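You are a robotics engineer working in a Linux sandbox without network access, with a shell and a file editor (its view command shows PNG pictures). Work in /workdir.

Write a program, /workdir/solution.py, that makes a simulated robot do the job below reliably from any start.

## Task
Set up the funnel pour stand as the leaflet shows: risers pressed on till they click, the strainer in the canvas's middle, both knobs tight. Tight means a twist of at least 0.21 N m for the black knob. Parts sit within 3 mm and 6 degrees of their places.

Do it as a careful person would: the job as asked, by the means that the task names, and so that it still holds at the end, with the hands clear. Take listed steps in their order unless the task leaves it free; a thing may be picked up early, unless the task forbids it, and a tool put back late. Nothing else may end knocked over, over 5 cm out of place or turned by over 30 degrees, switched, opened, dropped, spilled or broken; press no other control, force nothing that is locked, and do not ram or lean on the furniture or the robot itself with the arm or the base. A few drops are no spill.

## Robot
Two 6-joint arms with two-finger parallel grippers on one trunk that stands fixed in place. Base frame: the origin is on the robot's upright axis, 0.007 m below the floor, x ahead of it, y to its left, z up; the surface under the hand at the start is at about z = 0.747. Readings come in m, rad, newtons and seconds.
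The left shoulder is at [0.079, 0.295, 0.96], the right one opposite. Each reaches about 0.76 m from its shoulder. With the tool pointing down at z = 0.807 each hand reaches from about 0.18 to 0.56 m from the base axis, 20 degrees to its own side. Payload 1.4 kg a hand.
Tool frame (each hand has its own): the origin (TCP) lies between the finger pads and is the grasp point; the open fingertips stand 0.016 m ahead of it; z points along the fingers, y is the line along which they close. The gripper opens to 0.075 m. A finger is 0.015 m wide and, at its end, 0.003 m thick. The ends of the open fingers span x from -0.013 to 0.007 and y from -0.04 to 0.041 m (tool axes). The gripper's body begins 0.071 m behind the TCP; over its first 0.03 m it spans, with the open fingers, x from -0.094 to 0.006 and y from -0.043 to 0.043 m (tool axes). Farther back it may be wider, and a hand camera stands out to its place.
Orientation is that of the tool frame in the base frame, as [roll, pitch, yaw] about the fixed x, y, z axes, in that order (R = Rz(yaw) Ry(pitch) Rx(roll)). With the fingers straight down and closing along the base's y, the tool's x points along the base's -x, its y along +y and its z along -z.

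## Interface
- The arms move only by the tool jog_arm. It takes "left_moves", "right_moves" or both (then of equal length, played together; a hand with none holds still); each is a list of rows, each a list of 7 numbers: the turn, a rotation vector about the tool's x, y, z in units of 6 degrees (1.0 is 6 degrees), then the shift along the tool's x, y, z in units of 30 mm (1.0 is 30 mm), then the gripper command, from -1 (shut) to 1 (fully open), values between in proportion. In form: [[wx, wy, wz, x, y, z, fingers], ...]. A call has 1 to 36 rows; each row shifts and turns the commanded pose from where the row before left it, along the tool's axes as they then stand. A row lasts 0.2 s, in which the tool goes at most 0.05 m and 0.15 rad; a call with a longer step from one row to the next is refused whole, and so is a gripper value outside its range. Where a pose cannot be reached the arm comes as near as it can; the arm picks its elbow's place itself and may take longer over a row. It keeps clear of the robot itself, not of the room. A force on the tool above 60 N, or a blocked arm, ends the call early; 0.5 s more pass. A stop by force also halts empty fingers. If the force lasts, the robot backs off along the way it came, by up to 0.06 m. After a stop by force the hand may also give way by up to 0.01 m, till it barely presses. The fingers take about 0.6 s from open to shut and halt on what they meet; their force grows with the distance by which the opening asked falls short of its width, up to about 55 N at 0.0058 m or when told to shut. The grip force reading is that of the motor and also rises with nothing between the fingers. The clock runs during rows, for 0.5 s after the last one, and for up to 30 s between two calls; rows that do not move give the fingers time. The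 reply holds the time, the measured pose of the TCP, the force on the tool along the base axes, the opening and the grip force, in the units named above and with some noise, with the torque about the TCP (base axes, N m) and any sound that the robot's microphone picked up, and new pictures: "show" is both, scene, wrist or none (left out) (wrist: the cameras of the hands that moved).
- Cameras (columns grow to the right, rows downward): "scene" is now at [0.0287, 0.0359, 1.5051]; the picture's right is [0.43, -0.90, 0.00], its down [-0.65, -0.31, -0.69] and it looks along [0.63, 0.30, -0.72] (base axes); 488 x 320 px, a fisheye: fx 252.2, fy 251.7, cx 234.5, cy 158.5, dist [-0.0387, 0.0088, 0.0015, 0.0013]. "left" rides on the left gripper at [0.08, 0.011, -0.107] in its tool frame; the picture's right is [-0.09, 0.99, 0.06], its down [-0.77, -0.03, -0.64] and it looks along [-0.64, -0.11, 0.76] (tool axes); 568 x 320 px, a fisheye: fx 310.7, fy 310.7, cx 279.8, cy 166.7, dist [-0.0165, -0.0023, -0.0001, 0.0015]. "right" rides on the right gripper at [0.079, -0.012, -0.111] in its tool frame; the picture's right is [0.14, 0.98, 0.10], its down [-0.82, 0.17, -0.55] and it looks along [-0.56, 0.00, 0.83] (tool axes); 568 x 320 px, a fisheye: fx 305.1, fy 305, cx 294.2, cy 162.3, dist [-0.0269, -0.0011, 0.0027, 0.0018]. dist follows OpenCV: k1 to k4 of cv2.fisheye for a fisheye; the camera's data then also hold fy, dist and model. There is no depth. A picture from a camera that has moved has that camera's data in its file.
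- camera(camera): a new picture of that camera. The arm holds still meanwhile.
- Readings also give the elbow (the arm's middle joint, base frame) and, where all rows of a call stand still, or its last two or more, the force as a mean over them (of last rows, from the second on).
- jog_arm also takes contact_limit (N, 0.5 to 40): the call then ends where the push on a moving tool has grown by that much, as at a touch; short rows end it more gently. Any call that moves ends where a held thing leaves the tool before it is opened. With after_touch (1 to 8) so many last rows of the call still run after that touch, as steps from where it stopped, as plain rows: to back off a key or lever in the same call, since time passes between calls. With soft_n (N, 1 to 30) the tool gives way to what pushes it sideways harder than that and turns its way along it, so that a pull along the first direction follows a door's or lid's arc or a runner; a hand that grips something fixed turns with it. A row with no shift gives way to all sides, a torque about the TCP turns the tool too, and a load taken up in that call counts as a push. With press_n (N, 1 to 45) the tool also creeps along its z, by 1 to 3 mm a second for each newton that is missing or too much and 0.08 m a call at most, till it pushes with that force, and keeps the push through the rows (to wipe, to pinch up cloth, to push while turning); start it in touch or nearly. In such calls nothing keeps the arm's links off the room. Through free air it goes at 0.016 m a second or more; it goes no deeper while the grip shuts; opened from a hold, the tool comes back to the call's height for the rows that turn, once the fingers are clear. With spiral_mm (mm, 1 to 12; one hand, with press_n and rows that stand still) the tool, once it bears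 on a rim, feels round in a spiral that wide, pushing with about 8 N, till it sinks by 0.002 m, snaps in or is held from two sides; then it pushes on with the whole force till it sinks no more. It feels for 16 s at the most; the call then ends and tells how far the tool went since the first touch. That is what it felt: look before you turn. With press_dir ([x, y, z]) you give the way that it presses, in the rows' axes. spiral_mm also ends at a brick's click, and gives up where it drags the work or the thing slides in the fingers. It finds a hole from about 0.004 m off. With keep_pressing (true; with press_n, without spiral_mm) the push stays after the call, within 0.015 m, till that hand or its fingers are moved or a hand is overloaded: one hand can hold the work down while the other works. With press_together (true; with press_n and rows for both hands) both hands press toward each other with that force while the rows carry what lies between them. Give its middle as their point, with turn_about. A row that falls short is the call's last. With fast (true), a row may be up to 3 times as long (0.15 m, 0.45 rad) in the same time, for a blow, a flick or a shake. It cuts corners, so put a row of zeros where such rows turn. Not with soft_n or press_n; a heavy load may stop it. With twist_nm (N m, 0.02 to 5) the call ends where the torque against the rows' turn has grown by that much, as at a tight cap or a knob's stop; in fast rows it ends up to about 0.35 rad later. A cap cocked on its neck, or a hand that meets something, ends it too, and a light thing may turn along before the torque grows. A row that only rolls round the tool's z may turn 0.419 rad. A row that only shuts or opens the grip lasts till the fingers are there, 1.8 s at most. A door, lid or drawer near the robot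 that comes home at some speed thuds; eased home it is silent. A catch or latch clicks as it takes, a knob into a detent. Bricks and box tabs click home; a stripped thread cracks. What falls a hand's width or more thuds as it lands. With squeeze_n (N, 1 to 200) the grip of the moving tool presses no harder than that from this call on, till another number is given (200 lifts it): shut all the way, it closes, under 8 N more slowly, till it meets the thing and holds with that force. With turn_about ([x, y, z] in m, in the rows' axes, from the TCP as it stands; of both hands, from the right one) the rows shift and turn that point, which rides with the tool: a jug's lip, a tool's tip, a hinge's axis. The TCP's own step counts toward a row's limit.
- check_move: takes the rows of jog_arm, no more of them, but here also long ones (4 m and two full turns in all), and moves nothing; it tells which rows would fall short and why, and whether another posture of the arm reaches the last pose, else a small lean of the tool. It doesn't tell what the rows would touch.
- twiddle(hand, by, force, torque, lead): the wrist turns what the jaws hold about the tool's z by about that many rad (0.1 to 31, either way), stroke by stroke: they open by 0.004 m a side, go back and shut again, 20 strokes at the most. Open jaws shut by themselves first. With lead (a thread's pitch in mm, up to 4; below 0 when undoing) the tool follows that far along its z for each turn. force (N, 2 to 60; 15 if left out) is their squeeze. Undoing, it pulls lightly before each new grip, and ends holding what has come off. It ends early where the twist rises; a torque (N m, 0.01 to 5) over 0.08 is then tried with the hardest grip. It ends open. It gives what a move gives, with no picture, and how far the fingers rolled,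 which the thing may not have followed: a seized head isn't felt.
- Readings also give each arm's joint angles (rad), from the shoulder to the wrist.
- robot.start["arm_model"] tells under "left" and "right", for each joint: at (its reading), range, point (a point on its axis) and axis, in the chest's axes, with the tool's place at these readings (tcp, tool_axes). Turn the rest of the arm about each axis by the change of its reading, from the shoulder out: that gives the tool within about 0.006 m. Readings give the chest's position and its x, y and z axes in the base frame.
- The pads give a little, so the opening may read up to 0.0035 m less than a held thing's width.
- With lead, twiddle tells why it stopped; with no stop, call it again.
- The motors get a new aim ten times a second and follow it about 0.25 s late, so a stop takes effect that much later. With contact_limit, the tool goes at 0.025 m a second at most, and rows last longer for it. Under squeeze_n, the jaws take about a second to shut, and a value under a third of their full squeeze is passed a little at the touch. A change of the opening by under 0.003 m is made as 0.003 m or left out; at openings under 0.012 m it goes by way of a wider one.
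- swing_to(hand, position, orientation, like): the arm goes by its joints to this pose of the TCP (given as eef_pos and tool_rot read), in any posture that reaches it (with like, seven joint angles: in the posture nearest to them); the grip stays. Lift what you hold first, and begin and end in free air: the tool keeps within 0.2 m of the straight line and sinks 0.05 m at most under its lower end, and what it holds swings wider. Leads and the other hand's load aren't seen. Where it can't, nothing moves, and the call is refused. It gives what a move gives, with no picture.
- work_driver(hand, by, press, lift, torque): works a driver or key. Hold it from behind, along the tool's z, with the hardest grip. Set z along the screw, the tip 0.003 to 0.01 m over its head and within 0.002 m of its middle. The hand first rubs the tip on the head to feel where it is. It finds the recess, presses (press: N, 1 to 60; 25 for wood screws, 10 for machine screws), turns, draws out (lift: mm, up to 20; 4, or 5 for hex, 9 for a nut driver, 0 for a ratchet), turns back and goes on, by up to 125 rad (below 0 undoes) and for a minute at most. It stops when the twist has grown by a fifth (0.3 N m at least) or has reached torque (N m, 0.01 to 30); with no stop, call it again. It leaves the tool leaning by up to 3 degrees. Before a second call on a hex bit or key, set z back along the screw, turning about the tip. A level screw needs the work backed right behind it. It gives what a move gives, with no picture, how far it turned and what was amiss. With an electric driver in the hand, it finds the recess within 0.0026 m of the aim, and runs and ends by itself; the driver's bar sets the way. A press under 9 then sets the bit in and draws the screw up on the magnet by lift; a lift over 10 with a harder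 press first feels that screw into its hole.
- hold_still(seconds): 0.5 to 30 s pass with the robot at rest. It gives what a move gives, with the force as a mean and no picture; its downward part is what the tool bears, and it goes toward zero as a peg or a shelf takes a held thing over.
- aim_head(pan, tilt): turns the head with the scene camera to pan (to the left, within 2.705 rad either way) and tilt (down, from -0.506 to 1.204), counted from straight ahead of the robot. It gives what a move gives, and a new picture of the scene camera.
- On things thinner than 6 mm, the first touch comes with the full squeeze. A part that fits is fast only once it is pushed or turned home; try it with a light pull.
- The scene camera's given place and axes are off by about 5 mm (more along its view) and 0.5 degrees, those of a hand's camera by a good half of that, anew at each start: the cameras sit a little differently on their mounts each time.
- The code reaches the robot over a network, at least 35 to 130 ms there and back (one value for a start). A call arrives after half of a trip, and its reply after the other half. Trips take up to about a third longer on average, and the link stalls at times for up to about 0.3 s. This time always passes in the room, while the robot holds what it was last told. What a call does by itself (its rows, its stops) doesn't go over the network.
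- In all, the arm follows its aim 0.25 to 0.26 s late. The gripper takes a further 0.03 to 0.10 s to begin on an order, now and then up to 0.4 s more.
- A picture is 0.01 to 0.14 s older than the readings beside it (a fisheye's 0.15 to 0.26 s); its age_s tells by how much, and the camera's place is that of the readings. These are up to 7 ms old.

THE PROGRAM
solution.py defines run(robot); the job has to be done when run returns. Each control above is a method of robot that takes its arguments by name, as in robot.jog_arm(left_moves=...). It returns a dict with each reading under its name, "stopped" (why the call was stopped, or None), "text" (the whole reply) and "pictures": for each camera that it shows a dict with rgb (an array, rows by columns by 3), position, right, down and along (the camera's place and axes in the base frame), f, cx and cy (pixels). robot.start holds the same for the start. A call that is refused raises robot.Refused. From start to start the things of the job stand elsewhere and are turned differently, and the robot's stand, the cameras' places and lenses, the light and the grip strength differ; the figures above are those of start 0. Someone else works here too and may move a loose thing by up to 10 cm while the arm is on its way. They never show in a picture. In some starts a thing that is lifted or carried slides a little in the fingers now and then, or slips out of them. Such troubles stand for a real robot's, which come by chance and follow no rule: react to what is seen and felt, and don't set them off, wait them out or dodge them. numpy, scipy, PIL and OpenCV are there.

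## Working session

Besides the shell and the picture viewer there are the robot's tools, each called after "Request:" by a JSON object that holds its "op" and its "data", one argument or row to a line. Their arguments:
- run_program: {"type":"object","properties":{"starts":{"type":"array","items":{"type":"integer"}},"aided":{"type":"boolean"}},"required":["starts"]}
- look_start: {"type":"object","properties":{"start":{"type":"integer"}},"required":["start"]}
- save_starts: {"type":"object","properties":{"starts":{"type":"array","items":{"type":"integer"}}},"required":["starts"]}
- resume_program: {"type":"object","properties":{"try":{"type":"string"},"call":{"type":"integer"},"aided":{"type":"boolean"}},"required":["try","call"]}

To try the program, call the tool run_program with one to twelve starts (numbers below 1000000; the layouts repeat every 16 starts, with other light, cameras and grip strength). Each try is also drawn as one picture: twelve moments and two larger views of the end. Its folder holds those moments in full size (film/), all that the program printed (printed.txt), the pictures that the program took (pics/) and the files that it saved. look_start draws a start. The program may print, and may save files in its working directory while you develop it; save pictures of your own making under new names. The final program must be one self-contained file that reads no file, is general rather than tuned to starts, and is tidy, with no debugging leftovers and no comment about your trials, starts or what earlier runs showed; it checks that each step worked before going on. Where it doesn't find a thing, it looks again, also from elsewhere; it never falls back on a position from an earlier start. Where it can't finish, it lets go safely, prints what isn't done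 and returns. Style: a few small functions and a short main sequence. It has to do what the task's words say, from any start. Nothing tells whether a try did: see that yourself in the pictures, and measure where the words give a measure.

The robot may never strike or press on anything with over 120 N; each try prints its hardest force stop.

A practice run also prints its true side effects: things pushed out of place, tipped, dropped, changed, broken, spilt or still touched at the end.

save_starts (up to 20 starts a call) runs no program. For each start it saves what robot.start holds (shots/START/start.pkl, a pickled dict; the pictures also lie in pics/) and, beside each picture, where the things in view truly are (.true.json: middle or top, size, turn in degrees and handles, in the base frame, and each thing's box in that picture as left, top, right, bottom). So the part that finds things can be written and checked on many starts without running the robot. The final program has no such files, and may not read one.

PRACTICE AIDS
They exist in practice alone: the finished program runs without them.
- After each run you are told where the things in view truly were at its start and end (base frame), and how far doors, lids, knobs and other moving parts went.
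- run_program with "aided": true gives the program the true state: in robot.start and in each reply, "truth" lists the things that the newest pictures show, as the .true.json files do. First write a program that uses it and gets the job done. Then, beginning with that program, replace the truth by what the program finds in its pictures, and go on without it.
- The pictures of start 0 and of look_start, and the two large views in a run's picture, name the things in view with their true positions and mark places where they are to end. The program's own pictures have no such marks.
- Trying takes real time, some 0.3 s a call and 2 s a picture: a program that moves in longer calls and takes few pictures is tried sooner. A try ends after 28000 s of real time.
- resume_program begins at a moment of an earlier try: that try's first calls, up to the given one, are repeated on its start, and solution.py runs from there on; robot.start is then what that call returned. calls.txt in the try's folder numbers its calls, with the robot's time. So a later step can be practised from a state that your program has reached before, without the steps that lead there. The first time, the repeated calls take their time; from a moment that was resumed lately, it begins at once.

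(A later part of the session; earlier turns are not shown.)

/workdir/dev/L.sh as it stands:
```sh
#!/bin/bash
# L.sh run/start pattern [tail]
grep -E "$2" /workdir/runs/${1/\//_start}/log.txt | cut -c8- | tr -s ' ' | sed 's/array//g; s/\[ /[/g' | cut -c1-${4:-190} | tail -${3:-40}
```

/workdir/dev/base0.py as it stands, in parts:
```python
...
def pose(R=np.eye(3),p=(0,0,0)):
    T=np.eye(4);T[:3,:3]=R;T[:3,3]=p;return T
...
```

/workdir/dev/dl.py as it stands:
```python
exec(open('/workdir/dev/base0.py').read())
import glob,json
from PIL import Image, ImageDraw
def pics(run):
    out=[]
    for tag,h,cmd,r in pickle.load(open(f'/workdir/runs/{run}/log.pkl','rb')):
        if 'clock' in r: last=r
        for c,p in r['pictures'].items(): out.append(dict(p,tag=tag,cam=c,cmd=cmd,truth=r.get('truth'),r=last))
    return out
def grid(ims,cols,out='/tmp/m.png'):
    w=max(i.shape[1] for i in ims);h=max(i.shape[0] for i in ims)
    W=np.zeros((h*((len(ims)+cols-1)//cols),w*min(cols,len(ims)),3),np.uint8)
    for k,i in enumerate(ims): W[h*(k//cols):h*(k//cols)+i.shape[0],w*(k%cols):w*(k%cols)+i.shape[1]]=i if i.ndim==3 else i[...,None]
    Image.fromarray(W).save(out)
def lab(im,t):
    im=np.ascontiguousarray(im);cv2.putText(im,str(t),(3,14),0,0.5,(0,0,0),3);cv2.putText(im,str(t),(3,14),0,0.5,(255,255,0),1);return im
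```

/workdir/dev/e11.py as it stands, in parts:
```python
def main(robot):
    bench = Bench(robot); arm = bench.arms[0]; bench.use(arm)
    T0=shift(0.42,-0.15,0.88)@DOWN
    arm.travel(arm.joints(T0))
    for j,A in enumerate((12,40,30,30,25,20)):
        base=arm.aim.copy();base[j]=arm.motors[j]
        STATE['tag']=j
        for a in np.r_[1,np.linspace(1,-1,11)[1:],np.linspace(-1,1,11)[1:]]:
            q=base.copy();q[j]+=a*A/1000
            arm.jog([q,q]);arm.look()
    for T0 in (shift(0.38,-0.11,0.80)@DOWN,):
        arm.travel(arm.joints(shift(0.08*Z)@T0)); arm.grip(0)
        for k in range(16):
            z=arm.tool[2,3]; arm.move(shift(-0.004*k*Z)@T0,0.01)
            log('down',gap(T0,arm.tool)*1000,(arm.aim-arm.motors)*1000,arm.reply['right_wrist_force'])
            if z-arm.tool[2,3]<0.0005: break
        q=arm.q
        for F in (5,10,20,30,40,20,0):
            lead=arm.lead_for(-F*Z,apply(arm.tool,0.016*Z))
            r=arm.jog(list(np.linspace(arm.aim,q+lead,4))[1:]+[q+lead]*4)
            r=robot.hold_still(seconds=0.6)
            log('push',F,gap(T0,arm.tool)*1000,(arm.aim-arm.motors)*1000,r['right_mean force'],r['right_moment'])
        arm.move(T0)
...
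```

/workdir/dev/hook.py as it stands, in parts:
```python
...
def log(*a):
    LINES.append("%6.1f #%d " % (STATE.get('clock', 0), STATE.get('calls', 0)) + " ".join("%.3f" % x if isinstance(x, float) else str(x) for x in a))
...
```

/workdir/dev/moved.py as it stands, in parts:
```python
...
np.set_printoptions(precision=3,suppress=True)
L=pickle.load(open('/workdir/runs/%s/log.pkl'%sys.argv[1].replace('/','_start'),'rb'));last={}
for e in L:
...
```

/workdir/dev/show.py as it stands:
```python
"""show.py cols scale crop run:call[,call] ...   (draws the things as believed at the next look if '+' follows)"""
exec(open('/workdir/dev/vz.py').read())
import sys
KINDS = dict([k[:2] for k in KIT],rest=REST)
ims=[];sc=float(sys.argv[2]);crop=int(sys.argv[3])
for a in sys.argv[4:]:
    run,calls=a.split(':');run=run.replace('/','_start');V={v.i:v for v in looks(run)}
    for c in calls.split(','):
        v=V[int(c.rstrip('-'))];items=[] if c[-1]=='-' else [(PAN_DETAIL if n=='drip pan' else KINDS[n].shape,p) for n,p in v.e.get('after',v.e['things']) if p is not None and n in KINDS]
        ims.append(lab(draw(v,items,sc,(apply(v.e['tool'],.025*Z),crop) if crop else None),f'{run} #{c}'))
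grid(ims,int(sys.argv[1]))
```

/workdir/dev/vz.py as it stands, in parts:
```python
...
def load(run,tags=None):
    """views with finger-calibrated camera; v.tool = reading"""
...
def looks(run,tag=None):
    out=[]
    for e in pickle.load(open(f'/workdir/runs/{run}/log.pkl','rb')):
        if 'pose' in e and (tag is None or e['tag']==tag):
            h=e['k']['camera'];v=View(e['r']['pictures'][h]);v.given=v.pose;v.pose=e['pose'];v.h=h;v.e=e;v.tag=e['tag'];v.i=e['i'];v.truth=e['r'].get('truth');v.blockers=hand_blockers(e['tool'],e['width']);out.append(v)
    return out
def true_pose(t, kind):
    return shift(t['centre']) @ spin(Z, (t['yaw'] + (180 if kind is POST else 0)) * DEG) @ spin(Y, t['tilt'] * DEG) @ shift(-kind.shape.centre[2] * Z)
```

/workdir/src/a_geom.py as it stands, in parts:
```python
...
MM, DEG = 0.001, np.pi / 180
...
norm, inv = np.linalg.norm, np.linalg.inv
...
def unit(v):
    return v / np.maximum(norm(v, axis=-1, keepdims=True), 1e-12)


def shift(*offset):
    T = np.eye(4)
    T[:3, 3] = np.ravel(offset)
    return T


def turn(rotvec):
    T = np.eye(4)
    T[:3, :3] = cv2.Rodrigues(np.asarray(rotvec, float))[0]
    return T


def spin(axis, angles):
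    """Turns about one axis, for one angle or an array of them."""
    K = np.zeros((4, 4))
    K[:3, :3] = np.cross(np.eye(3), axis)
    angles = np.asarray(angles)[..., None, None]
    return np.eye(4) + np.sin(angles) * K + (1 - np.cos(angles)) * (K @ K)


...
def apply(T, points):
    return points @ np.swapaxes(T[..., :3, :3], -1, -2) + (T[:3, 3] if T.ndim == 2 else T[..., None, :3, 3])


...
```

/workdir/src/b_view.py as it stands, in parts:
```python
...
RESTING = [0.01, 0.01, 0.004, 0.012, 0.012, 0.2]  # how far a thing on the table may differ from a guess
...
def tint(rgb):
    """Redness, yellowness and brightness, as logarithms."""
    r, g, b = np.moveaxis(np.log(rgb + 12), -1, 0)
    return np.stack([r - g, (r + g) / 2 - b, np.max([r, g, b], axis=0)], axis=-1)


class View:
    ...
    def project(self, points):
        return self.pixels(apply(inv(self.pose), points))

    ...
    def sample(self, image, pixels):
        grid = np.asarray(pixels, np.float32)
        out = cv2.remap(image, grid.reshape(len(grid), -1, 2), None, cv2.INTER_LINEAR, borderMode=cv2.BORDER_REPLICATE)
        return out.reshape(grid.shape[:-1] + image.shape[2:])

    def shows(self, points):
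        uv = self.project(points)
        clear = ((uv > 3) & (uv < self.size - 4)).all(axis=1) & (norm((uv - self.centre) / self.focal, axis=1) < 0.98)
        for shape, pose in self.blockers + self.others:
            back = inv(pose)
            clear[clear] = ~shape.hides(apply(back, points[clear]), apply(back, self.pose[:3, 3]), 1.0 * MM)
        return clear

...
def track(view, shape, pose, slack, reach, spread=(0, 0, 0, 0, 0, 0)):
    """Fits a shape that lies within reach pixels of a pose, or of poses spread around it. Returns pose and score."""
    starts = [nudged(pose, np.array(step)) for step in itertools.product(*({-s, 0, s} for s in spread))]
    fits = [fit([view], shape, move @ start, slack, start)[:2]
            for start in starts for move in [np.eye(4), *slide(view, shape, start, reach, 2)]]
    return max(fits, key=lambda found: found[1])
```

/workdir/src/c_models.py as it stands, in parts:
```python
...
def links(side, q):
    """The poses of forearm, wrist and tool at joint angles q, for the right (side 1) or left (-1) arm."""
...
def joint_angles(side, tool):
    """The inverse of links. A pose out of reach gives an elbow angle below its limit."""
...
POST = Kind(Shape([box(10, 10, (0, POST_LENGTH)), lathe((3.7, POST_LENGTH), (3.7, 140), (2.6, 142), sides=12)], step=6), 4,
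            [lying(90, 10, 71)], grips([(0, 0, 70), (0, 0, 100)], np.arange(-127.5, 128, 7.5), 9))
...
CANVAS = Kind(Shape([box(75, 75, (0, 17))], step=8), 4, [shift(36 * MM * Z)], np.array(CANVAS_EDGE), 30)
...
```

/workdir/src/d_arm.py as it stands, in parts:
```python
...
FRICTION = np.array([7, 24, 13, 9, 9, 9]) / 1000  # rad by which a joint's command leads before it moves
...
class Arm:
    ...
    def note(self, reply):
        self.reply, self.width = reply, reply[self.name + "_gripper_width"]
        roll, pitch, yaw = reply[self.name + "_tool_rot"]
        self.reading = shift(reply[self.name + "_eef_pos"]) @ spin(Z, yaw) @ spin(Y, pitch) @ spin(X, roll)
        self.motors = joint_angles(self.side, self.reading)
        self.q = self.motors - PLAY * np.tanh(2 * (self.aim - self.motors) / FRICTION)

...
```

```bash
cd /workdir && echo == 13; dev/L.sh 023/13 "post|line|felt|refit|grasp|grip|>|TIGHT" 22 200| grep -v "review"; echo == 15; dev/L.sh 023/15 "line|plan|>|TIGHT|anchor" 17 200; echo == 6;  dev/L.sh 023/6 "canvas|>|TIGHT" 8 200
```

```text
== 13
#55 stock [('drip', 6), ('canv', 6), ('brid', 6), ('funn', 5), ('stra', 7), ('purp', 6), ('teal', 2), ('rise', 3), ('rise', 7), ('rise', 7), ('rise', 4), ('post', 7), ('post', 10), ('whit', 6), ('knob
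#58 locate post 0.500 (([-1.88, 2.89, 5.52]), ([-0.62, -0.79, -0.01]))
#58 plan post take [inf 0.] put [0.48 0. ] total 2.080 spot 0 arm 1 grip 23 1.350 [0.44 0.56 -0.7 ] [-0.01 -0.71 -0.71] [0.45 0.16 0.82]
#62 refit post 0.484 [6.97 1.19 -4.55 -4.03 -1.51 -3. ]
#65 refit post 0.458 [-1.1 -0.34 0.07 -0.68 5.28 0.6 ]
#68 at grasp [-7.02 -1.51 0.37 9.44 31.07 -16.89]
#70 gripped 0.020 0.019
#70 SNAP holding post
#70 TIGHT 1.584 (2, 1, np.float64(-0.015555687759825422))
#72 line [-3.53 3.68 45.99 29.25 23.87 2.34] TRUE [126. 1. 55.] tilt 3 yaw 0
#75 line [-4.98 1.36 23.08 22.44 16.34 -1.61] TRUE [125. 4. 38.] tilt 2 yaw 0
#78 line [-0.64 4.32 30.45 23.08 6.18 6.56] TRUE [128. 1. 46.] tilt 1 yaw 0
#81 line [-1.71 3.43 29.9 19.59 5.19 1.29] TRUE [127. 1. 45.] tilt 1 yaw 0
#84 line [-1.78 3.01 25.84 20.16 2.81 -3.14] TRUE [127. 1. 42.] tilt 1 yaw -1
#87 line [-1.94 2.45 26.53 16.86 14.1 5.13] TRUE [127. 1. 42.] tilt 1 yaw 0
#90 line [-1.84 3.47 28.77 17.26 2.79 -5.28] TRUE [128. 2. 44.] tilt 1 yaw -1
#99 felt [-0.26 0.48 -4.16 0.29 3.42 -1.23] TRUE [126. -0. 11.] tilt 1 yaw -1
#103 END post TRUE [125. 0. 8.] tilt 0 yaw -1
#103 SNAP post
#105 locate post 0.635 (([2.32, -1.94, 0.3 ]), ([-0.01, -1. , -0. ]))
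#105 plan post take [inf inf] put [0. 0.27] total inf spot 0 arm 0 grip 0 inf [0.01 -0.61 -0.79] [0.01 0.8 0.6 ] [0.45 -0.1 0.81]
#105 line 1237, in run / line 1282, in main / line 1082, in bring / line 991, in plan <run_path>.Trouble: no hand can bring the post to its place
== 15
#156 plan riser take [0. 0.27] put [2.62 0. ] total 8.267 spot 26 arm 0 grip 24 0.636 [0.65 0.28 -0.7 ] [0. 0.5 -0.87] [0.32 -0.16 0.77]
#179 plan riser take [0. 0.] put [2.62 0. ] total 0.001 spot 0 arm 1 grip 18 0.000 [-0. 0. -1.] [0. 0. -1.] [0.51 0.04 0.78]
#193 anchor 0.658 [0.31 -2.09 -0.31 -9.56 10.77 -2.4 ]
#193 line [-5.47 13.6 36.08 21.89 1.26 7.89] TRUE [28.4 35.3 46.5] tilt 1 yaw 44
#196 anchor 0.656 [0.67 -0.3 0.69 -1.25 -1.7 -0.14]
#196 line [-3.79 4.14 20.3 5.48 10.82 6.25] TRUE [38. 38.7 29.5] tilt 1 yaw 43
#199 anchor 0.650 [-0.27 0.01 0. -0.42 1.14 1.59]
#199 line [-1.96 0.92 18.09 -2.3 2.81 -0.42] TRUE [40.8 40.1 27.5] tilt 1 yaw 43
#202 anchor 0.651 [0.03 0.01 -0.32 -0.41 1.78 -1.2 ]
#202 line [-4.28 2.44 10.75 8.03 9.12 -1.31] TRUE [40.1 38. 19.5] tilt 1 yaw 43
#205 anchor 0.656 [0.46 -0.17 0.15 0.3 -1.78 2.86]
#205 line [-5.02 3.13 10.9 14.06 19.02 0.22] TRUE [39.3 36.8 19.5] tilt 2 yaw 43
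#208 anchor 0.660 [0.01 -0.06 0.02 -0.22 1.52 -1.82]
#208 line [-6.02 4.3 10.93 13.84 24.3 2.32] TRUE [38.4 35.7 19.5] tilt 2 yaw 43
#211 anchor 0.657 [-0.08 0.12 0.02 0.61 1.37 0.32]
#211 line [-4.48 3.36 11.08 12.71 19.14 2.35] TRUE [39.1 37.8 19.5] tilt 2 yaw 43
#213 line 1237, in run / line 1283, in main / line 1109, in press_riser / line 1072, in line_up <run_path>.Trouble: the riser doesn't get over its place
== 6
#393 hunt canvas [0.57 0.03 0.76] 0.179 [0.72 -0. 0.78]
#395 hunt canvas [0.33 -0.17 0.76] 0.205 [0.17 -0.17 0.77]
#397 hunt canvas [0.57 -0.17 0.76] 0.161 [0.71 -0.33 0.77]
#399 locate canvas 0.364 (([28.75, -24.36, 4.75]), ([0., -0., 1.]))
#401 locate canvas 0.382 (([-7.3 , -9.72, 0.66]), ([0. , -0.01, 1. ]))
#401 plan canvas take [10.36 10.37] put [13.57 11.91] total 22.461 spot 0 arm 1 grip 5 10.555 [0.91 0.32 -0.26] [0.86 0.26 -0.43] [0.46 0.22 0.8 ]
#403 refit canvas 0.257 [-14.83 27.5 -11.66 3.59 -2.41 -20.32]
#403 line 1237, in run / line 1282, in main / line 1083, in bring / line 1012, in pick <run_path>.Trouble: the canvas isn't where it was seen
```

```bash
cd /workdir && sed -i 's/KINDS = dict(\[k\[:2\] for k in KIT\],rest=REST)/KINDS = dict([k[:2] for k in KIT])/' dev/show.py && python3 dev/show.py 2 1.1 0 023/4:55,58 023/6:401,403 023/1:79 023/0:75; cat dev/vz.py | head -70
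```

```text
exec(open('/workdir/dev/dl.py').read())
fk0,ik0=fk,ik
import os
for f in sorted(glob.glob('/workdir/src/[a-y]_*.py')): exec(compile(open(f).read(),f,'exec'))
def draw(view,items,scale=2,crop=None,gamma=0.8,flip=True):
    im=cv2.resize(((view.rgb/255)**gamma*255).astype(np.uint8),None,fx=scale,fy=scale,interpolation=cv2.INTER_CUBIC)
    cols=[(255,0,0),(0,255,0),(0,80,255),(255,0,255),(0,255,255)]
    for k,(sh,T) in enumerate(items):
        _,uv,n,l=view.outline(sh,T)
        for u,nn,ll in zip(uv,n,l):
            t=np.array([nn[1],-nn[0]])*ll*0.2
            a,b=[tuple(int(round(x*16)) for x in (u+s*t+0.5)*scale-0.5) for s in(-1,1)]
            cv2.line(im,a,b,cols[k%5],1,cv2.LINE_AA,4)
    if crop is not None:
        c=(view.project(np.asarray(crop[0]))+.5)*scale;r=int(crop[1]*scale)
        im=cv2.getRectSubPix(im,(2*r,2*r),(float(int(c[0]))+.5,float(int(c[1]))+.5))
    return np.ascontiguousarray(im[::-1,::-1]) if flip and view.size[0]==568 else im
def tpose(t): return shift(t['centre'])@turn(Z*t['yaw']*DEG)
def rrect(a,b,r,z):
    return np.array([[sx*(a-r)+r*np.cos(t),sy*(b-r)+r*np.sin(t),z] for k,(sx,sy) in enumerate([(1,1),(-1,1),(-1,-1),(1,-1)]) for t in k*np.pi/2+np.linspace(0,np.pi/2,5)])
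from scipy.spatial import cKDTree
def bundle(make,par,D,fixed=(),widths=(4,4,3,3,2,2,1.5,1.5,1.2,1.2,1,1),slack=[.02]*3+[.1]*3,sig=3.0):
    """D: list of [views, pose, prior]"""
    keys=[k for k in par if k not in fixed];par=dict(par)
    for w in widths:
        S=make(**par);dP=[]
        for k in keys:
            S2=make(**dict(par,**{k:par[k]+0.002}));d=(S2.points[cKDTree(S2.points).query(S.points)[1]]-S.points)/0.002
            d[norm(d,axis=1)>0.004]=0;dP.append(d)
        tree=cKDTree(S.points);H=np.eye(len(keys))/sig**2;g=np.zeros(len(keys));sc=[]
        for d in D:
            d[1],s,_=fit(d[0],S,d[1],slack,d[2] if len(d)>2 else None,(w,));sc.append(s);T=d[1]
            A=np.zeros((6+len(keys),)*2);A[:6,:6]=np.diag(1/np.square(slack));b=np.zeros(len(A))
            if len(d)>2:b[:6]=A[:6,:6]@gap(T,d[2])
            for v in d[0]:
                e=Edges(v,S,T,int(2*w+2));B=inv(v.pose)
                if not len(e.uv):continue
                idx=tree.query(e.points)[1]
                J=[e.travel(B@nudged(T,1e-5*x))/1e-5 for x in np.eye(6)]
                J+=[((v.project(apply(T,e.points+0.01*x[idx]))-e.uv)*e.normals).sum(1)/0.01 for x in dP]
                J=np.array(J);m,wt=e.match(np.zeros(len(idx)),w);W=J*wt*e.length/(6*w*w);A+=W@J.T;b+=W@m
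            K=A[6:,:6]@inv(A[:6,:6]);H+=A[6:,6:]-K@A[:6,6:];g+=b[6:]-K@b[:6]
        for k,x in zip(keys,np.linalg.solve(H,g)): par[k]=round(float(par[k]+1.5*x),2)
    print(round(np.mean(sc),3),par);return par,sc
def load(run,tags=None):
    """views with finger-calibrated camera; v.tool = reading"""
    P=pics(run);out=[]
    for h in SIDE:
        Q=[p for p in P if p['cam']==h]
        if not Q: continue
        V=[View(p) for p in Q]
        M=[inv(rd(p['r'],h))@v.pose for p,v in zip(Q,V)];given=nudged(M[0],np.median([gap(M[0],m) for m in M],axis=0))
        W=[View(p) for p in Q[:6]]
        for v in W:v.pose=given
        F=fit(W,finger_outline(.075),np.eye(4),[.003]*3+[.004]*3,widths=(12,8,5,2.5,1.3))[0];mount=inv(F)@given
        for p,v in zip(Q,V):
            v.tool=v.pose@inv(given);v.mount=mount;v.pose=v.tool@mount;v.h=h;v.tag=p['tag'];v.truth=p['truth'];v.r=p['r'];v.cmd=p['cmd']
            v.blockers=hand_blockers(v.tool,p['r'][h+'_gripper_width'])
            if tags is None or p['tag'] in tags: out.append(v)
    return out,P[0]['truth']

def looks(run,tag=None):
    out=[]
    for e in pickle.load(open(f'/workdir/runs/{run}/log.pkl','rb')):
        if 'pose' in e and (tag is None or e['tag']==tag):
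            h=e['k']['camera'];v=View(e['r']['pictures'][h]);v.given=v.pose;v.pose=e['pose'];v.h=h;v.e=e;v.tag=e['tag'];v.i=e['i'];v.truth=e['r'].get('truth');v.blockers=hand_blockers(e['tool'],e['width']);out.append(v)
    return out
def true_pose(t, kind):
    return shift(t['centre']) @ spin(Z, (t['yaw'] + (180 if kind is POST else 0)) * DEG) @ spin(Y, t['tilt'] * DEG) @ shift(-kind.shape.centre[2] * Z)
```

View /tmp/m.png

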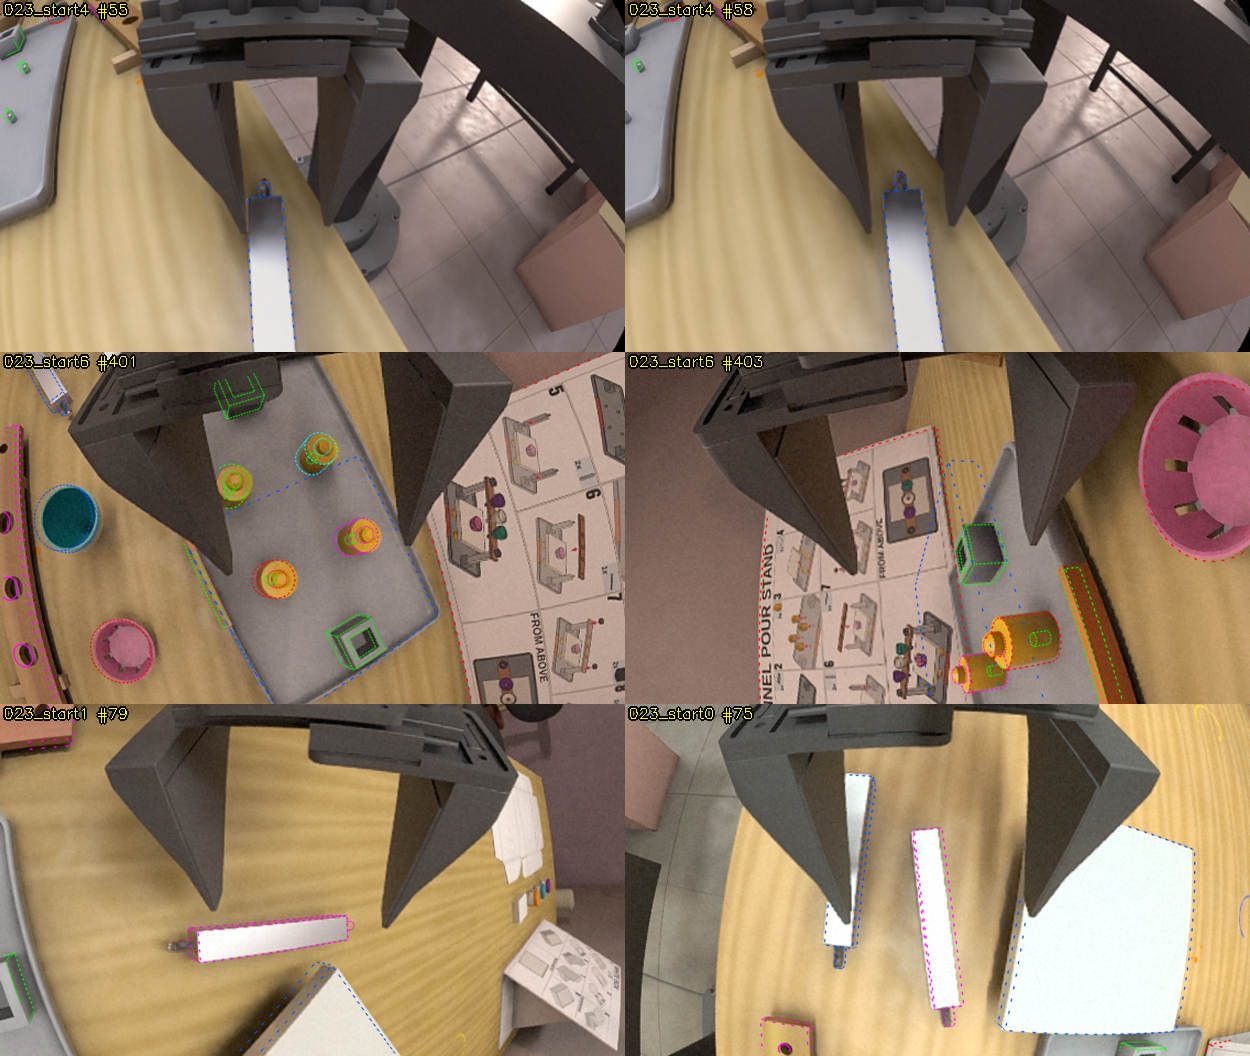

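```bash
cd /workdir && cat > dev/rd.py <<'EOF'
exec(open('/workdir/dev/vz.py').read())
import sys
np.set_printoptions(precision=1,suppress=True,linewidth=200)
L=pickle.load(open('/workdir/runs/%s/log.pkl'%sys.argv[1].replace('/','_start'),'rb'));h=sys.argv[2];a,b=map(int,sys.argv[3:5])
for e in L:
    r=e['r']
    if a<=e['i']<=b and h+'_eef_pos' in r:
        T=[(np.array(t['centre'])*1000,t['yaw'],t['tilt']) for t in r.get('truth') or [] if len(sys.argv)>5 and sys.argv[5] in t['name'] and norm(np.array(t['centre'])-r[h+'_eef_pos'])<.1]
        print(e['i'],e['n'][:5],'t%.1f'%r['clock'],np.array(r[h+'_eef_pos'])*1000,'F',np.array(r[h+'_wrist_force']),'M',r[h+'_moment'],'w',r[h+'_gripper_width'],r[h+'_gripper_force'],*T[:1])
EOF
python3 dev/rd.py 023/4 left 54 63 post; grep -n "at grasp" runs/023_start4/log.txt; python3 dev/show.py 3 0.75 0 $(grep -E "locate canvas|review canvas" runs/023_start6/log.txt | head -6 | sed 's/.*#\([0-9]*\).*/023\/6:\1/'); grep canvas runs/023_start6/log.txt | head -12 | cut -c1-130
```

```text
54 jog_a t185.9 [342.2 245.7 782.2] F [0.6 0.1 2.9] M [-0.03, 0.09, 0.09] w 0.0359 0.0 (array([363., 271., 743.]), 63.0, 90)
56 jog_a t187.6 [343.3 238.1 771.6] F [0.6 1.1 3. ] M [-0.06, 0.09, 0.08] w 0.0359 0.0 (array([363., 271., 743.]), 63.0, 90)
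57 jog_a t189.0 [345.3 237.6 766.7] F [0.3 1.5 2.9] M [-0.03, 0.08, 0.06] w 0.0359 0.0 (array([363., 271., 743.]), 63.0, 90)
59 jog_a t190.8 [345.5 239.7 749.7] F [-0.1 -1.9  3.3] M [0.07, 0.08, 0.1] w 0.0359 0.0 (array([363., 271., 743.]), 63.0, 90)
60 jog_a t192.2 [345.6 239.6 746. ] F [-1.5 -2.6 10.6] M [-0.12, -0.08, -0.02] w 0.0357 0.1 (array([363., 271., 743.]), 63.0, 90)
61 jog_a t193.7 [345.4 239.7 745.7] F [-5.8 -3.9 18.2] M [-0.31, -0.18, -0.06] w 0.0357 0.0 (array([363., 271., 743.]), 63.0, 90)
62 jog_a t194.6 [347.3 238.7 746.3] F [-0.8 -1.3  2.2] M [-0.05, -0.03, -0.01] w 0.0193 58.9 (array([363., 271., 743.]), 172.0, 90)
63 swing t195.4 [347.2 238.5 746.4] F [-1.1 -0.9  1.9] M [-0.04, -0.01, 0.01] w 0.0193 58.9 (array([363., 271., 743.]), 170.0, 90)
58: 193.7 #61 at grasp [-2.29 -1.37  8.15  7.42  7.11 -3.4 ]
   9.2 #4 survey canvas 0.563 [0.43 0.48 0.78] [-0. -0.  1.]
 115.5 #31 locate canvas 0.685 (array([-1.28, -0.92, -1.69]), array([-0., -0.,  1.]))
 775.6 #377 locate canvas 0.220 (array([-0.96,  0.96,  0.69]), array([-0., -0.,  1.]))
 777.8 #379 locate canvas 0.386 (array([2.42, 0.97, 1.81]), array([-0.01, -0.  ,  1.  ]))
 785.3 #381 locate canvas 0.217 (array([ 28.13, -11.61,  -1.53]), array([0., 0., 1.]))
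 787.5 #383 hunt canvas [0.33 0.53 0.76] 0.224 [0.42 0.48 0.77]
 790.0 #385 hunt canvas [0.57 0.53 0.76] 0.215 [0.43 0.47 0.77]
 793.4 #387 hunt canvas [0.33 0.25 0.76] 0.411 [0.48 0.22 0.78]
 796.2 #389 hunt canvas [0.57 0.25 0.76] 0.294 [0.52 0.21 0.78]
 799.6 #391 hunt canvas [0.33 0.03 0.76] 0.147 [0.24 0.13 0.78]
 802.3 #393 hunt canvas [0.57 0.03 0.76] 0.179 [ 0.72 -0.    0.78]
 805.2 #395 hunt canvas [ 0.33 -0.17  0.76] 0.205 [ 0.17 -0.17  0.77]
```

View /tmp/m.png

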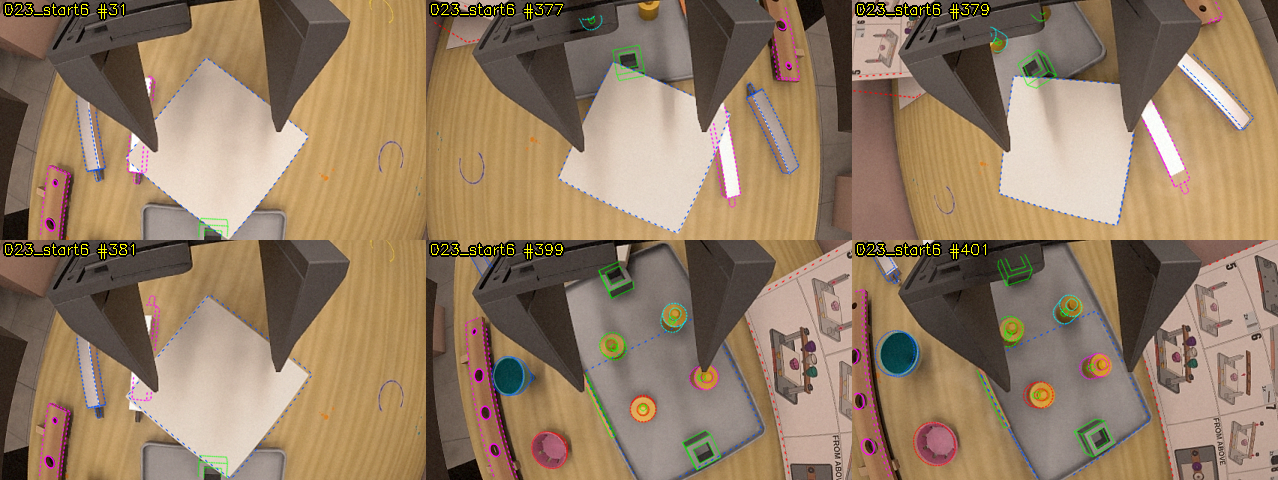

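```bash
cd /workdir && cat > /tmp/r.py <<'EOF'
exec(open('/workdir/dev/vz.py').read())
np.set_printoptions(precision=1,suppress=True,linewidth=200)
for run,a,b in (('023_start13',60,90),('023_start15',190,211),('023_start14',419,437)):
    L=pickle.load(open(f'/workdir/runs/{run}/log.pkl','rb'));print(run)
    for e in L:
        if 'aim' in e and a<=e['i']<=b: print(e['i'],e['k']['camera'],(e['aim']-e['q'])*1000,e['q'].round(2)*57.3)
for run in sorted(glob.glob('/workdir/runs/02[13]_*')):
    L=pickle.load(open(run+'/log.pkl','rb'))
    for h in 'left','right':
        D=np.array([e['aim']-e['q'] for e in L if 'aim' in e and e['k']['camera']==h])*1000
        print(run[-11:],h,len(D),np.percentile(D,88,axis=0),np.percentile(D,12,axis=0))
EOF
python3 /tmp/r.py
```

```text
023_start13
62 left [ 12.2  17.3  10.3 -23.2  23.8  17. ] [ 10.3   5.2 162.2 -11.5 126.6  58.4]
65 left [ -6.3  17.1 -14.4 -16.5 -13.5  -4.8] [  6.9  11.5 161.  -19.5 125.5  54.4]
72 left [ -6.8  21.5 -20.8 -18.  -37.3   8.6] [-1.7 37.8 98.  46.4 44.7 92.8]
75 left [-11.3 -26.3  14.8 -25.9 -39.3  10.9] [-1.7 40.1 99.7 42.4 44.1 92.3]
78 left [ -9.2 -34.9 -20.9 -12.7 -37.4 -16.6] [-2.3 39.  98.6 43.5 43.5 92.3]
81 left [  9.2  19.5  14.6 -15.3 -40.3  15.1] [-2.3 39.5 98.6 44.1 43.5 91.1]
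84 left [  8.9  19.5 -15.2 -25.5 -40.7  15.9] [-2.3 40.1 98.6 43.5 43.  90.5]
87 left [-10.4 -33.2  13.3 -16.9 -39.3 -14.7] [-2.3 40.7 98.  44.1 43.  91.1]
90 left [  8.9 -34.9  15.3 -23.  -38.4  17.1] [-2.3 40.1 98.  44.1 43.  90. ]
023_start15
193 left [  2.7  28.4 -24.1 -12.   14.3  15. ] [ 35.5  64.7  44.7  71.6  89.4 -91.7]
196 left [ 11.5  16.6  -0.7  -7.6 -12.7  11. ] [ 35.5  69.3  39.   72.8  88.2 -91.1]
199 left [ 11.4  21.4  13.9 -18.4  13.6 -13.7] [ 36.1  70.5  36.7  73.3  88.2 -91.1]
202 left [  9.4  26.1   2.1 -16.4  17.4  14.5] [ 36.1  72.2  36.1  73.9  88.8 -91.1]
205 left [-10.3 -41.1  23.5 -22.  -14.2 -13.1] [ 36.1  73.9  32.1  76.8  88.8 -91.1]
208 left [ -9.5  14.9  17.9 -29.4 -10.7 -11.7] [ 36.1  73.9  32.1  77.4  88.2 -91.1]
211 left [  8.4  -0.4   2.5  -9.9  13.4 -15. ] [ 36.1  75.1  30.4  77.9  88.8 -91.1]
023_start14
419 right [ -0.2  30.  -32.8  -4.4 -18.1   9.6] [ 33.8  57.3  51.6  69.3  83.7 104.9]
422 right [-11.1 -37.2  -1.7   0.5 -24.1   9.6] [ 30.9  50.4  68.8  55.   80.2 104.9]
425 right [  9.6  25.1 -17.7 -10.9 -21.6 -20.7] [ 30.4  51.   71.1  52.1  79.1 104.9]
428 right [ -8.8 -35.7 -20.1  -0.8 -23.8  14.5] [ 30.4  51.   71.1  51.   78.5 103.7]
431 right [12.7 27.7 -0.5 19.1 11.  11.6] [ 30.4  51.   71.6  51.6  78.5 104.3]
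434 right [ 11.8 -32.8 -25.7  -9.7 -18.1 -15.3] [ 30.4  51.   70.5  52.1  78.5 104.3]
437 right [-10.8  27.2 -22.6  12.3 -20.7 -13.5] [ 30.4  51.   71.6  51.6  79.1 104.3]
/021_start0 left 25 [11.4 31.  15.1 20.5 20.2 14.5] [-11.5 -26.2 -24.3 -18.  -22.3 -15.7]
/021_start0 right 9 [10.1 27.7 16.3  9.9 12.9 15.4] [ -9.9  15.1 -18.8 -18.5 -22.3 -13.6]
021_start13 left 20 [ 8.1 44.  10.  14.3 18.9 15.6] [-11.  -20.  -42.4 -22.9 -25.8 -17.5]
021_start13 right 21 [12.3 29.  13.   9.7 19.  20.3] [-11.6  -7.6 -20.2 -14.2 -21.4 -15.5]
/021_start5 left 21 [10.4 27.9 15.8  0.8 16.3 16.6] [-10.3 -38.3 -26.5 -23.8 -19.9 -16.2]
/021_start5 right 46 [10.1 25.  19.2 10.5 22.8 11.5] [-11.5 -29.6 -25.1 -26.4 -19.  -16.6]
/021_start9 left 14 [12.9 32.  14.2  2.  17.9 18.4] [ -7.7 -34.6 -21.1 -25.8 -18.1 -15. ]
/021_start9 right 57 [10.2 33.9 10.3 15.1 18.1 18. ] [ -9.6 -31.3 -29.8 -17.6 -23.3 -20.3]
/023_start0 left 18 [12.3 33.1 16.4 16.8 20.6 15.1] [-10.7 -29.7 -27.  -18.9 -23.3 -16.7]
/023_start0 right 13 [ 8.3 29.1 11.4 13.1 17.2 13.6] [ -9.9  22.9 -23.8 -20.9 -22.  -14.3]
/023_start1 left 12 [13.5 29.  21.  -0.8 23.7 16. ] [-13.  -20.7 -19.  -27.1 -17.9 -17.4]
/023_start1 right 21 [13.  29.8 15.1 14.5 15.2 20.9] [-12.4 -23.7 -24.9 -22.9 -21.2 -19.1]
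023_start13 left 25 [ 9.  35.5 17.3 16.2 17.3 15.2] [-11.4 -34.1 -25.7 -23.  -39.3 -15.4]
023_start13 right 9 [ 9.4 27.6  9.8 12.9 11.7 15.2] [-11.   12.9 -21.4 -14.6 -18.7 -15.3]
023_start14 left 18 [11.4 34.7 11.8  8.9 19.8 15. ] [ -9.3 -29.9 -28.1 -20.3 -15.6 -12.7]
023_start14 right 85 [13.8 33.4 10.8 19.4 21.  19.5] [ -9.9 -30.8 -33.5 -13.5 -20.8 -17.1]
023_start15 left 29 [10.9 26.1 22.  -4.7 16.7 15. ] [-11.7 -38.1 -14.7 -28.9 -19.2 -18. ]
023_start15 right 32 [12.3 25.6 20.3 14.1 21.1 20.2] [-13.  -32.8 -19.4 -28.5 -23.2 -18.4]
/023_start4 left 9 [13.7 37.7  9.5  4.7 20.3 17. ] [ -8.8 -27.5 -30.6 -18.9 -18.  -19.1]
/023_start4 right 14 [ 8.3 37.4 10.8 16.1 20.6 16.8] [-12.3 -29.9 -34.2 -18.6 -25.1 -13.8]
/023_start6 left 68 [10.8 32.8 10.9 15.6 17.4 17.3] [ -9.5 -25.5 -28.  -20.  -20.5 -17.6]
/023_start6 right 33 [12.  32.  10.2  9.9 20.6 13. ] [-13.  -17.4 -25.4 -20.  -22.5 -19.5]
```

```bash
cd /workdir && cat > dev/leads.py <<'EOF'
exec(open('/workdir/dev/vz.py').read())
np.set_printoptions(precision=1,suppress=True,linewidth=200)
S=[]
for run in sorted(glob.glob('/workdir/runs/02[13]_*')):
    L=pickle.load(open(run+'/log.pkl','rb'))
    for h,side in ('left',-1),('right',1):
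        aim=None;seq=[]
        for n,e in enumerate(L):
            if 'aim' in e and e['k']['camera']==h: aim=links(side,e['aim'])[2]
            if e['n']=='jog_arm' and h+'_moves' in e['k'] and aim is not None:
                for r in e['k'][h+'_moves']:
                    st=turn(np.array(r[:3])*6*DEG);st[:3,3]=np.array(r[3:6])*.03;aim=aim@st
                r=e['r'];a,b,c=r[h+'_tool_rot'];m=joint_angles(side,shift(r[h+'_eef_pos'])@spin(Z,c)@spin(Y,b)@spin(X,a))
                free=any(x['n']=='camera' for x in L[n+1:n+3])
                seq.append((joint_angles(side,aim),m,free,np.r_[r[h+'_wrist_force'],r[h+'_moment']]))
        S.append((run,side,seq))
pickle.dump(S,open('/tmp/leads.pkl','wb'))
EOF
python3 dev/leads.py; cat > /tmp/r.py <<'EOF'
exec(open('/workdir/dev/vz.py').read())
np.set_printoptions(precision=1,suppress=True,linewidth=200)
S=pickle.load(open('/tmp/leads.pkl','rb'))
def ev(gc,gh,H0,C0,show=''):
    E=[[[],[]] for j in range(6)]
    for run,side,seq in S:
        c=C0.copy();h=H0.copy();ps=np.zeros(6)
        for (a0,m0,_,_),(a,m,free,_) in zip(seq,seq[1:]):
            d=m-m0;s=np.sign(d)*(abs(d)>.002);lead=a-m;big=abs(d).max()>.25
            if big: s=np.sign(lead-c)
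            err=(lead-c-s*h)*abs(s)
            if free:
                for j in range(6):
                    if s[j] and not big:E[j][int(s[j]!=ps[j])].append(err[j]*s[j])
                c+=gc*err*(.5 if big else 1);h+=gh*s*err*(not big)
            ps=np.where(s!=0,s,ps)
    print(gc,gh,'same',np.array([np.sqrt(np.mean(np.square(e[0]))) for e in E])*1e3,np.array([np.mean(e[0]) for e in E])*1e3,'rev',np.array([np.sqrt(np.mean(np.square(e[1]))) for e in E])*1e3,np.array([np.mean(e[1]) for e in E])*1e3,len(E[1][0]),len(E[1][1]))
ev(0,0,FRICTION,np.zeros(6))
H=np.array([7,27,16,10,13,11])/1e3;C=np.array([0,-2,-4,-5,0,0])/1e3
for gc,gh in (0,0),(.3,0),(.3,.1),(.5,.1),(.5,.2),(.7,.1): ev(gc,gh,H,C)
run,side,seq=[x for x in S if 'start15' in x[0] and x[1]==-1][0]
for (a0,m0,_,_),(a,m,free,F) in list(zip(seq,seq[1:]))[-14:]: print((a-a0)[:4]*1e3,(m-m0)[:4]*1e3,(a-m)[:4]*1e3,F[:3])
EOF
python3 /tmp/r.py
```

```text
0 0 same [ 2.5  9.6 12.6 10.1  9.3  5.7] [-0.4 -0.4  1.   2.2  6.4  3. ] rev [ 2.8 17.  15.8 12.3  5.6  6. ] [-1.3  0.3 -1.1  3.5  2.2  2.9] 183 112
0 0 same [ 2.5  9.4 11.6 11.   7.1  4.9] [-0.4 -2.4 -3.  -1.7  2.4  1. ] rev [ 2.8 16.9 15.4 14.4  5.5  5.4] [-1.3 -3.7 -4.3  3.5 -1.8  0.9] 183 112
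0.3 0 same [ 2.4  9.2 11.   7.7  5.2  5.1] [-0.2 -1.4 -3.6  1.   1.6  0.5] rev [ 2.9 16.8 14.   9.9  6.6  5.3] [-1.4 -5.7 -6.   1.3 -1.4  0.9] 183 112
0.3 0.1 same [ 2.5  9.6 10.7  7.7  4.9  4.9] [ 0.2  0.1 -2.1  0.2  1.4  0.1] rev [ 2.7 16.4 12.7  9.5  6.2  5.4] [-0.7 -2.8 -2.2  0.4 -1.2  0.5] 183 112
0.5 0.1 same [ 2.6 10.2 11.2  8.   4.6  4.9] [ 0.2  0.3 -2.3  0.2  1.2 -0.1] rev [ 2.8 17.  13.2 10.1  6.8  6. ] [-0.7 -3.2 -2.5  0.2 -1.   0.6] 183 112
0.5 0.2 same [ 2.7 10.7 11.5  8.2  4.6  4.8] [ 0.3  0.5 -2.2  0.   1.1 -0.3] rev [ 2.8 17.4 13.3 10.4  6.7  6.3] [-0.6 -2.5 -1.2  0.1 -0.9  0.7] 183 112
0.7 0.1 same [ 2.7 11.1 11.8  8.4  4.5  4.9] [ 0.1  0.5 -2.4  0.2  1.  -0.4] rev [ 2.9 17.9 13.8 11.2  7.3  6.8] [-0.6 -3.7 -2.6 -0.  -0.8  0.8] 183 112
[  13.6   71.5 -122.1   57.9] [   8.8   75.  -130.7   39.9] [  6.2  23.2 -14.9   7.5] [-12.7   8.9  -1.2]
[  2.5  -2.   46.2 -28.5] [  0.6   6.1  31.9 -14.8] [ 8.  15.  -0.6 -6.2] [-0.9  1.5  0.8]
[  3.   26.3 -54.9  28.5] [  2.7  19.6 -44.5  13.9] [  8.3  21.7 -11.    8.4] [-13.2   9.7   0. ]
[  0.3   1.1  34.5 -28.2] [ 0.6  3.  10.1 -3. ] [  8.   19.8  13.4 -16.8] [-2.4  1.8  2. ]
[  0.5  22.8 -58.3  37.6] [  0.9  17.3 -32.6  14.2] [  7.6  25.2 -12.3   6.6] [-12.4   9.1   0.5]
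[ -0.4   4.8  34.3 -28.1] [ 1.1  5.6 20.  -6.7] [  6.2  24.3   2.  -14.8] [-4.   4.7  1.9]
[-17.9  14.1 -84.4  68.5] [  -6.1   37.6 -100.5   60.9] [-5.7  0.8 18.1 -7.2] [ 0.  -0.3  0. ]
[ -1.9 -49.1  41.7 -29. ] [ -0.7  -9.   36.8 -15.8] [ -6.9 -39.3  22.9 -20.4] [11.9 -9.8 -1.2]
[ -0.9  -6.4 -68.7  45.9] [ -0.6 -11.3 -92.9  49. ] [ -7.2 -34.4  47.1 -23.5] [-5.   3.4 -1.3]
[ -0.3  65.6  56.5 -42.9] [ -1.2  17.7  86.3 -38.6] [ -6.2  13.5  17.3 -27.8] [ 6.6 -5.1  4.2]
[ 17.5  -1.4 -78.6  59.6] [  6.7  -0.3 -51.5  17.7] [ 4.6 12.3 -9.7 14.2] [ 4.  -2.1  1.9]
[  0.7  -1.3  38.  -30. ] [ 0.1 11.4 26.  -7.4] [ 5.2 -0.3  2.3 -8.4] [ 5.9 -4.7  2.3]
[  0.6 -31.2 -43.1  31.1] [ -0.4  -3.  -94.3  56.2] [  6.2 -28.6  53.5 -33.5] [ 4.6 -2.8 -0.9]
[  1.1  -6.4  57.4 -43.4] [  0.4   5.7  53.1 -35.7] [  6.8 -40.7  57.9 -41.3] [ 7.  -4.8 -0.8]
```

```bash
cd /workdir && cat > dev/stud.py <<'EOF'
exec(open('/workdir/dev/vz.py').read())
np.set_printoptions(precision=2,suppress=True,linewidth=200)
def stud(view,pose):
    side=unit(np.cross(pose[:3,2],pose[:3,3]-view.pose[:3,3]))
    pts=apply(pose,np.outer([0.133,0.136,0.139],Z))
    if not view.shows(pts).all() or norm(np.cross(unit(pts[1]-view.pose[:3,3]),pose[:3,2]))<0.5 or (view.pose[:3,3]-pts[1])@pose[:3,2]<-0.55*norm(view.pose[:3,3]-pts[1]): return np.nan
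    l,m,r=tint(view.sample(view.rgb,view.project(pts+np.multiply.outer([-0.008,0,0.008],side)[:,None]))).mean(axis=1)
    w=[2,1.5,1]
    return min(norm((m-l)*w),norm((m-r)*w))
R=[]
for run in sorted(glob.glob('/workdir/runs/02[013]_*')):
    o=[]
    for v in looks(os.path.basename(run))[:40]:
        for t in v.truth or []:
            if t['name']=='square post' and t['tilt']>80:
                T=true_pose(t,POST);c=np.array(t['centre'])
                if norm(c-v.pose[:3,3])>.36 or not v.shows(c[None])[0] or len(o)>7: continue
                v.others=[(CANVAS.shape,p) for n,p in v.e['things'] if n=='canvas']
                P,s=track(v,POST.shape,T,RESTING,20)
                if s<.35: continue
                o.append('%.2f/%.2f'%(stud(v,P),stud(v,P@shift(.126*Z)@spin(X,np.pi))))
    print(run[-11:],*o)
EOF
python3 dev/stud.py | sed 's/nan/-/g; s/0\././g'
```

```text
/020_start1
/020_start2 .74/.07 .70/.10 -/- -/- -/- .97/-
/020_start3
/020_start7 .62/- .72/- -/- -/-
/021_start0 .88/- .76/- .99/.08 -/.15 .62/- -/.04
021_start13 .91/.03 .98/.06 .67/.04 .89/.06 .79/.03 -/- .69/- .70/.16
/021_start5 -/.03 .99/- -/- .64/- -/- .31/- .57/-
/021_start9 .69/- .81/- .69/- .97/- .83/-
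/023_start0 .83/- .90/.06 -/.10 .85/.10 .89/.08
/023_start1 -/.05 .67/.04 .70/- .24/- .84/-
023_start13 .81/.03 1.00/.10 .84/.06 1.00/.05 -/- -/- -/- -/-
023_start14 .59/- .61/- -/.03 .73/- .71/- -/- .74/- .64/-
023_start15 -/.07 .50/.07 .55/.07 .41/.03 -/.01
/023_start4 .64/.02 .71/- -/- -/- -/- .73/- .74/-
/023_start6 .60/- .75/.04 .64/.07 -/- .69/.04
```

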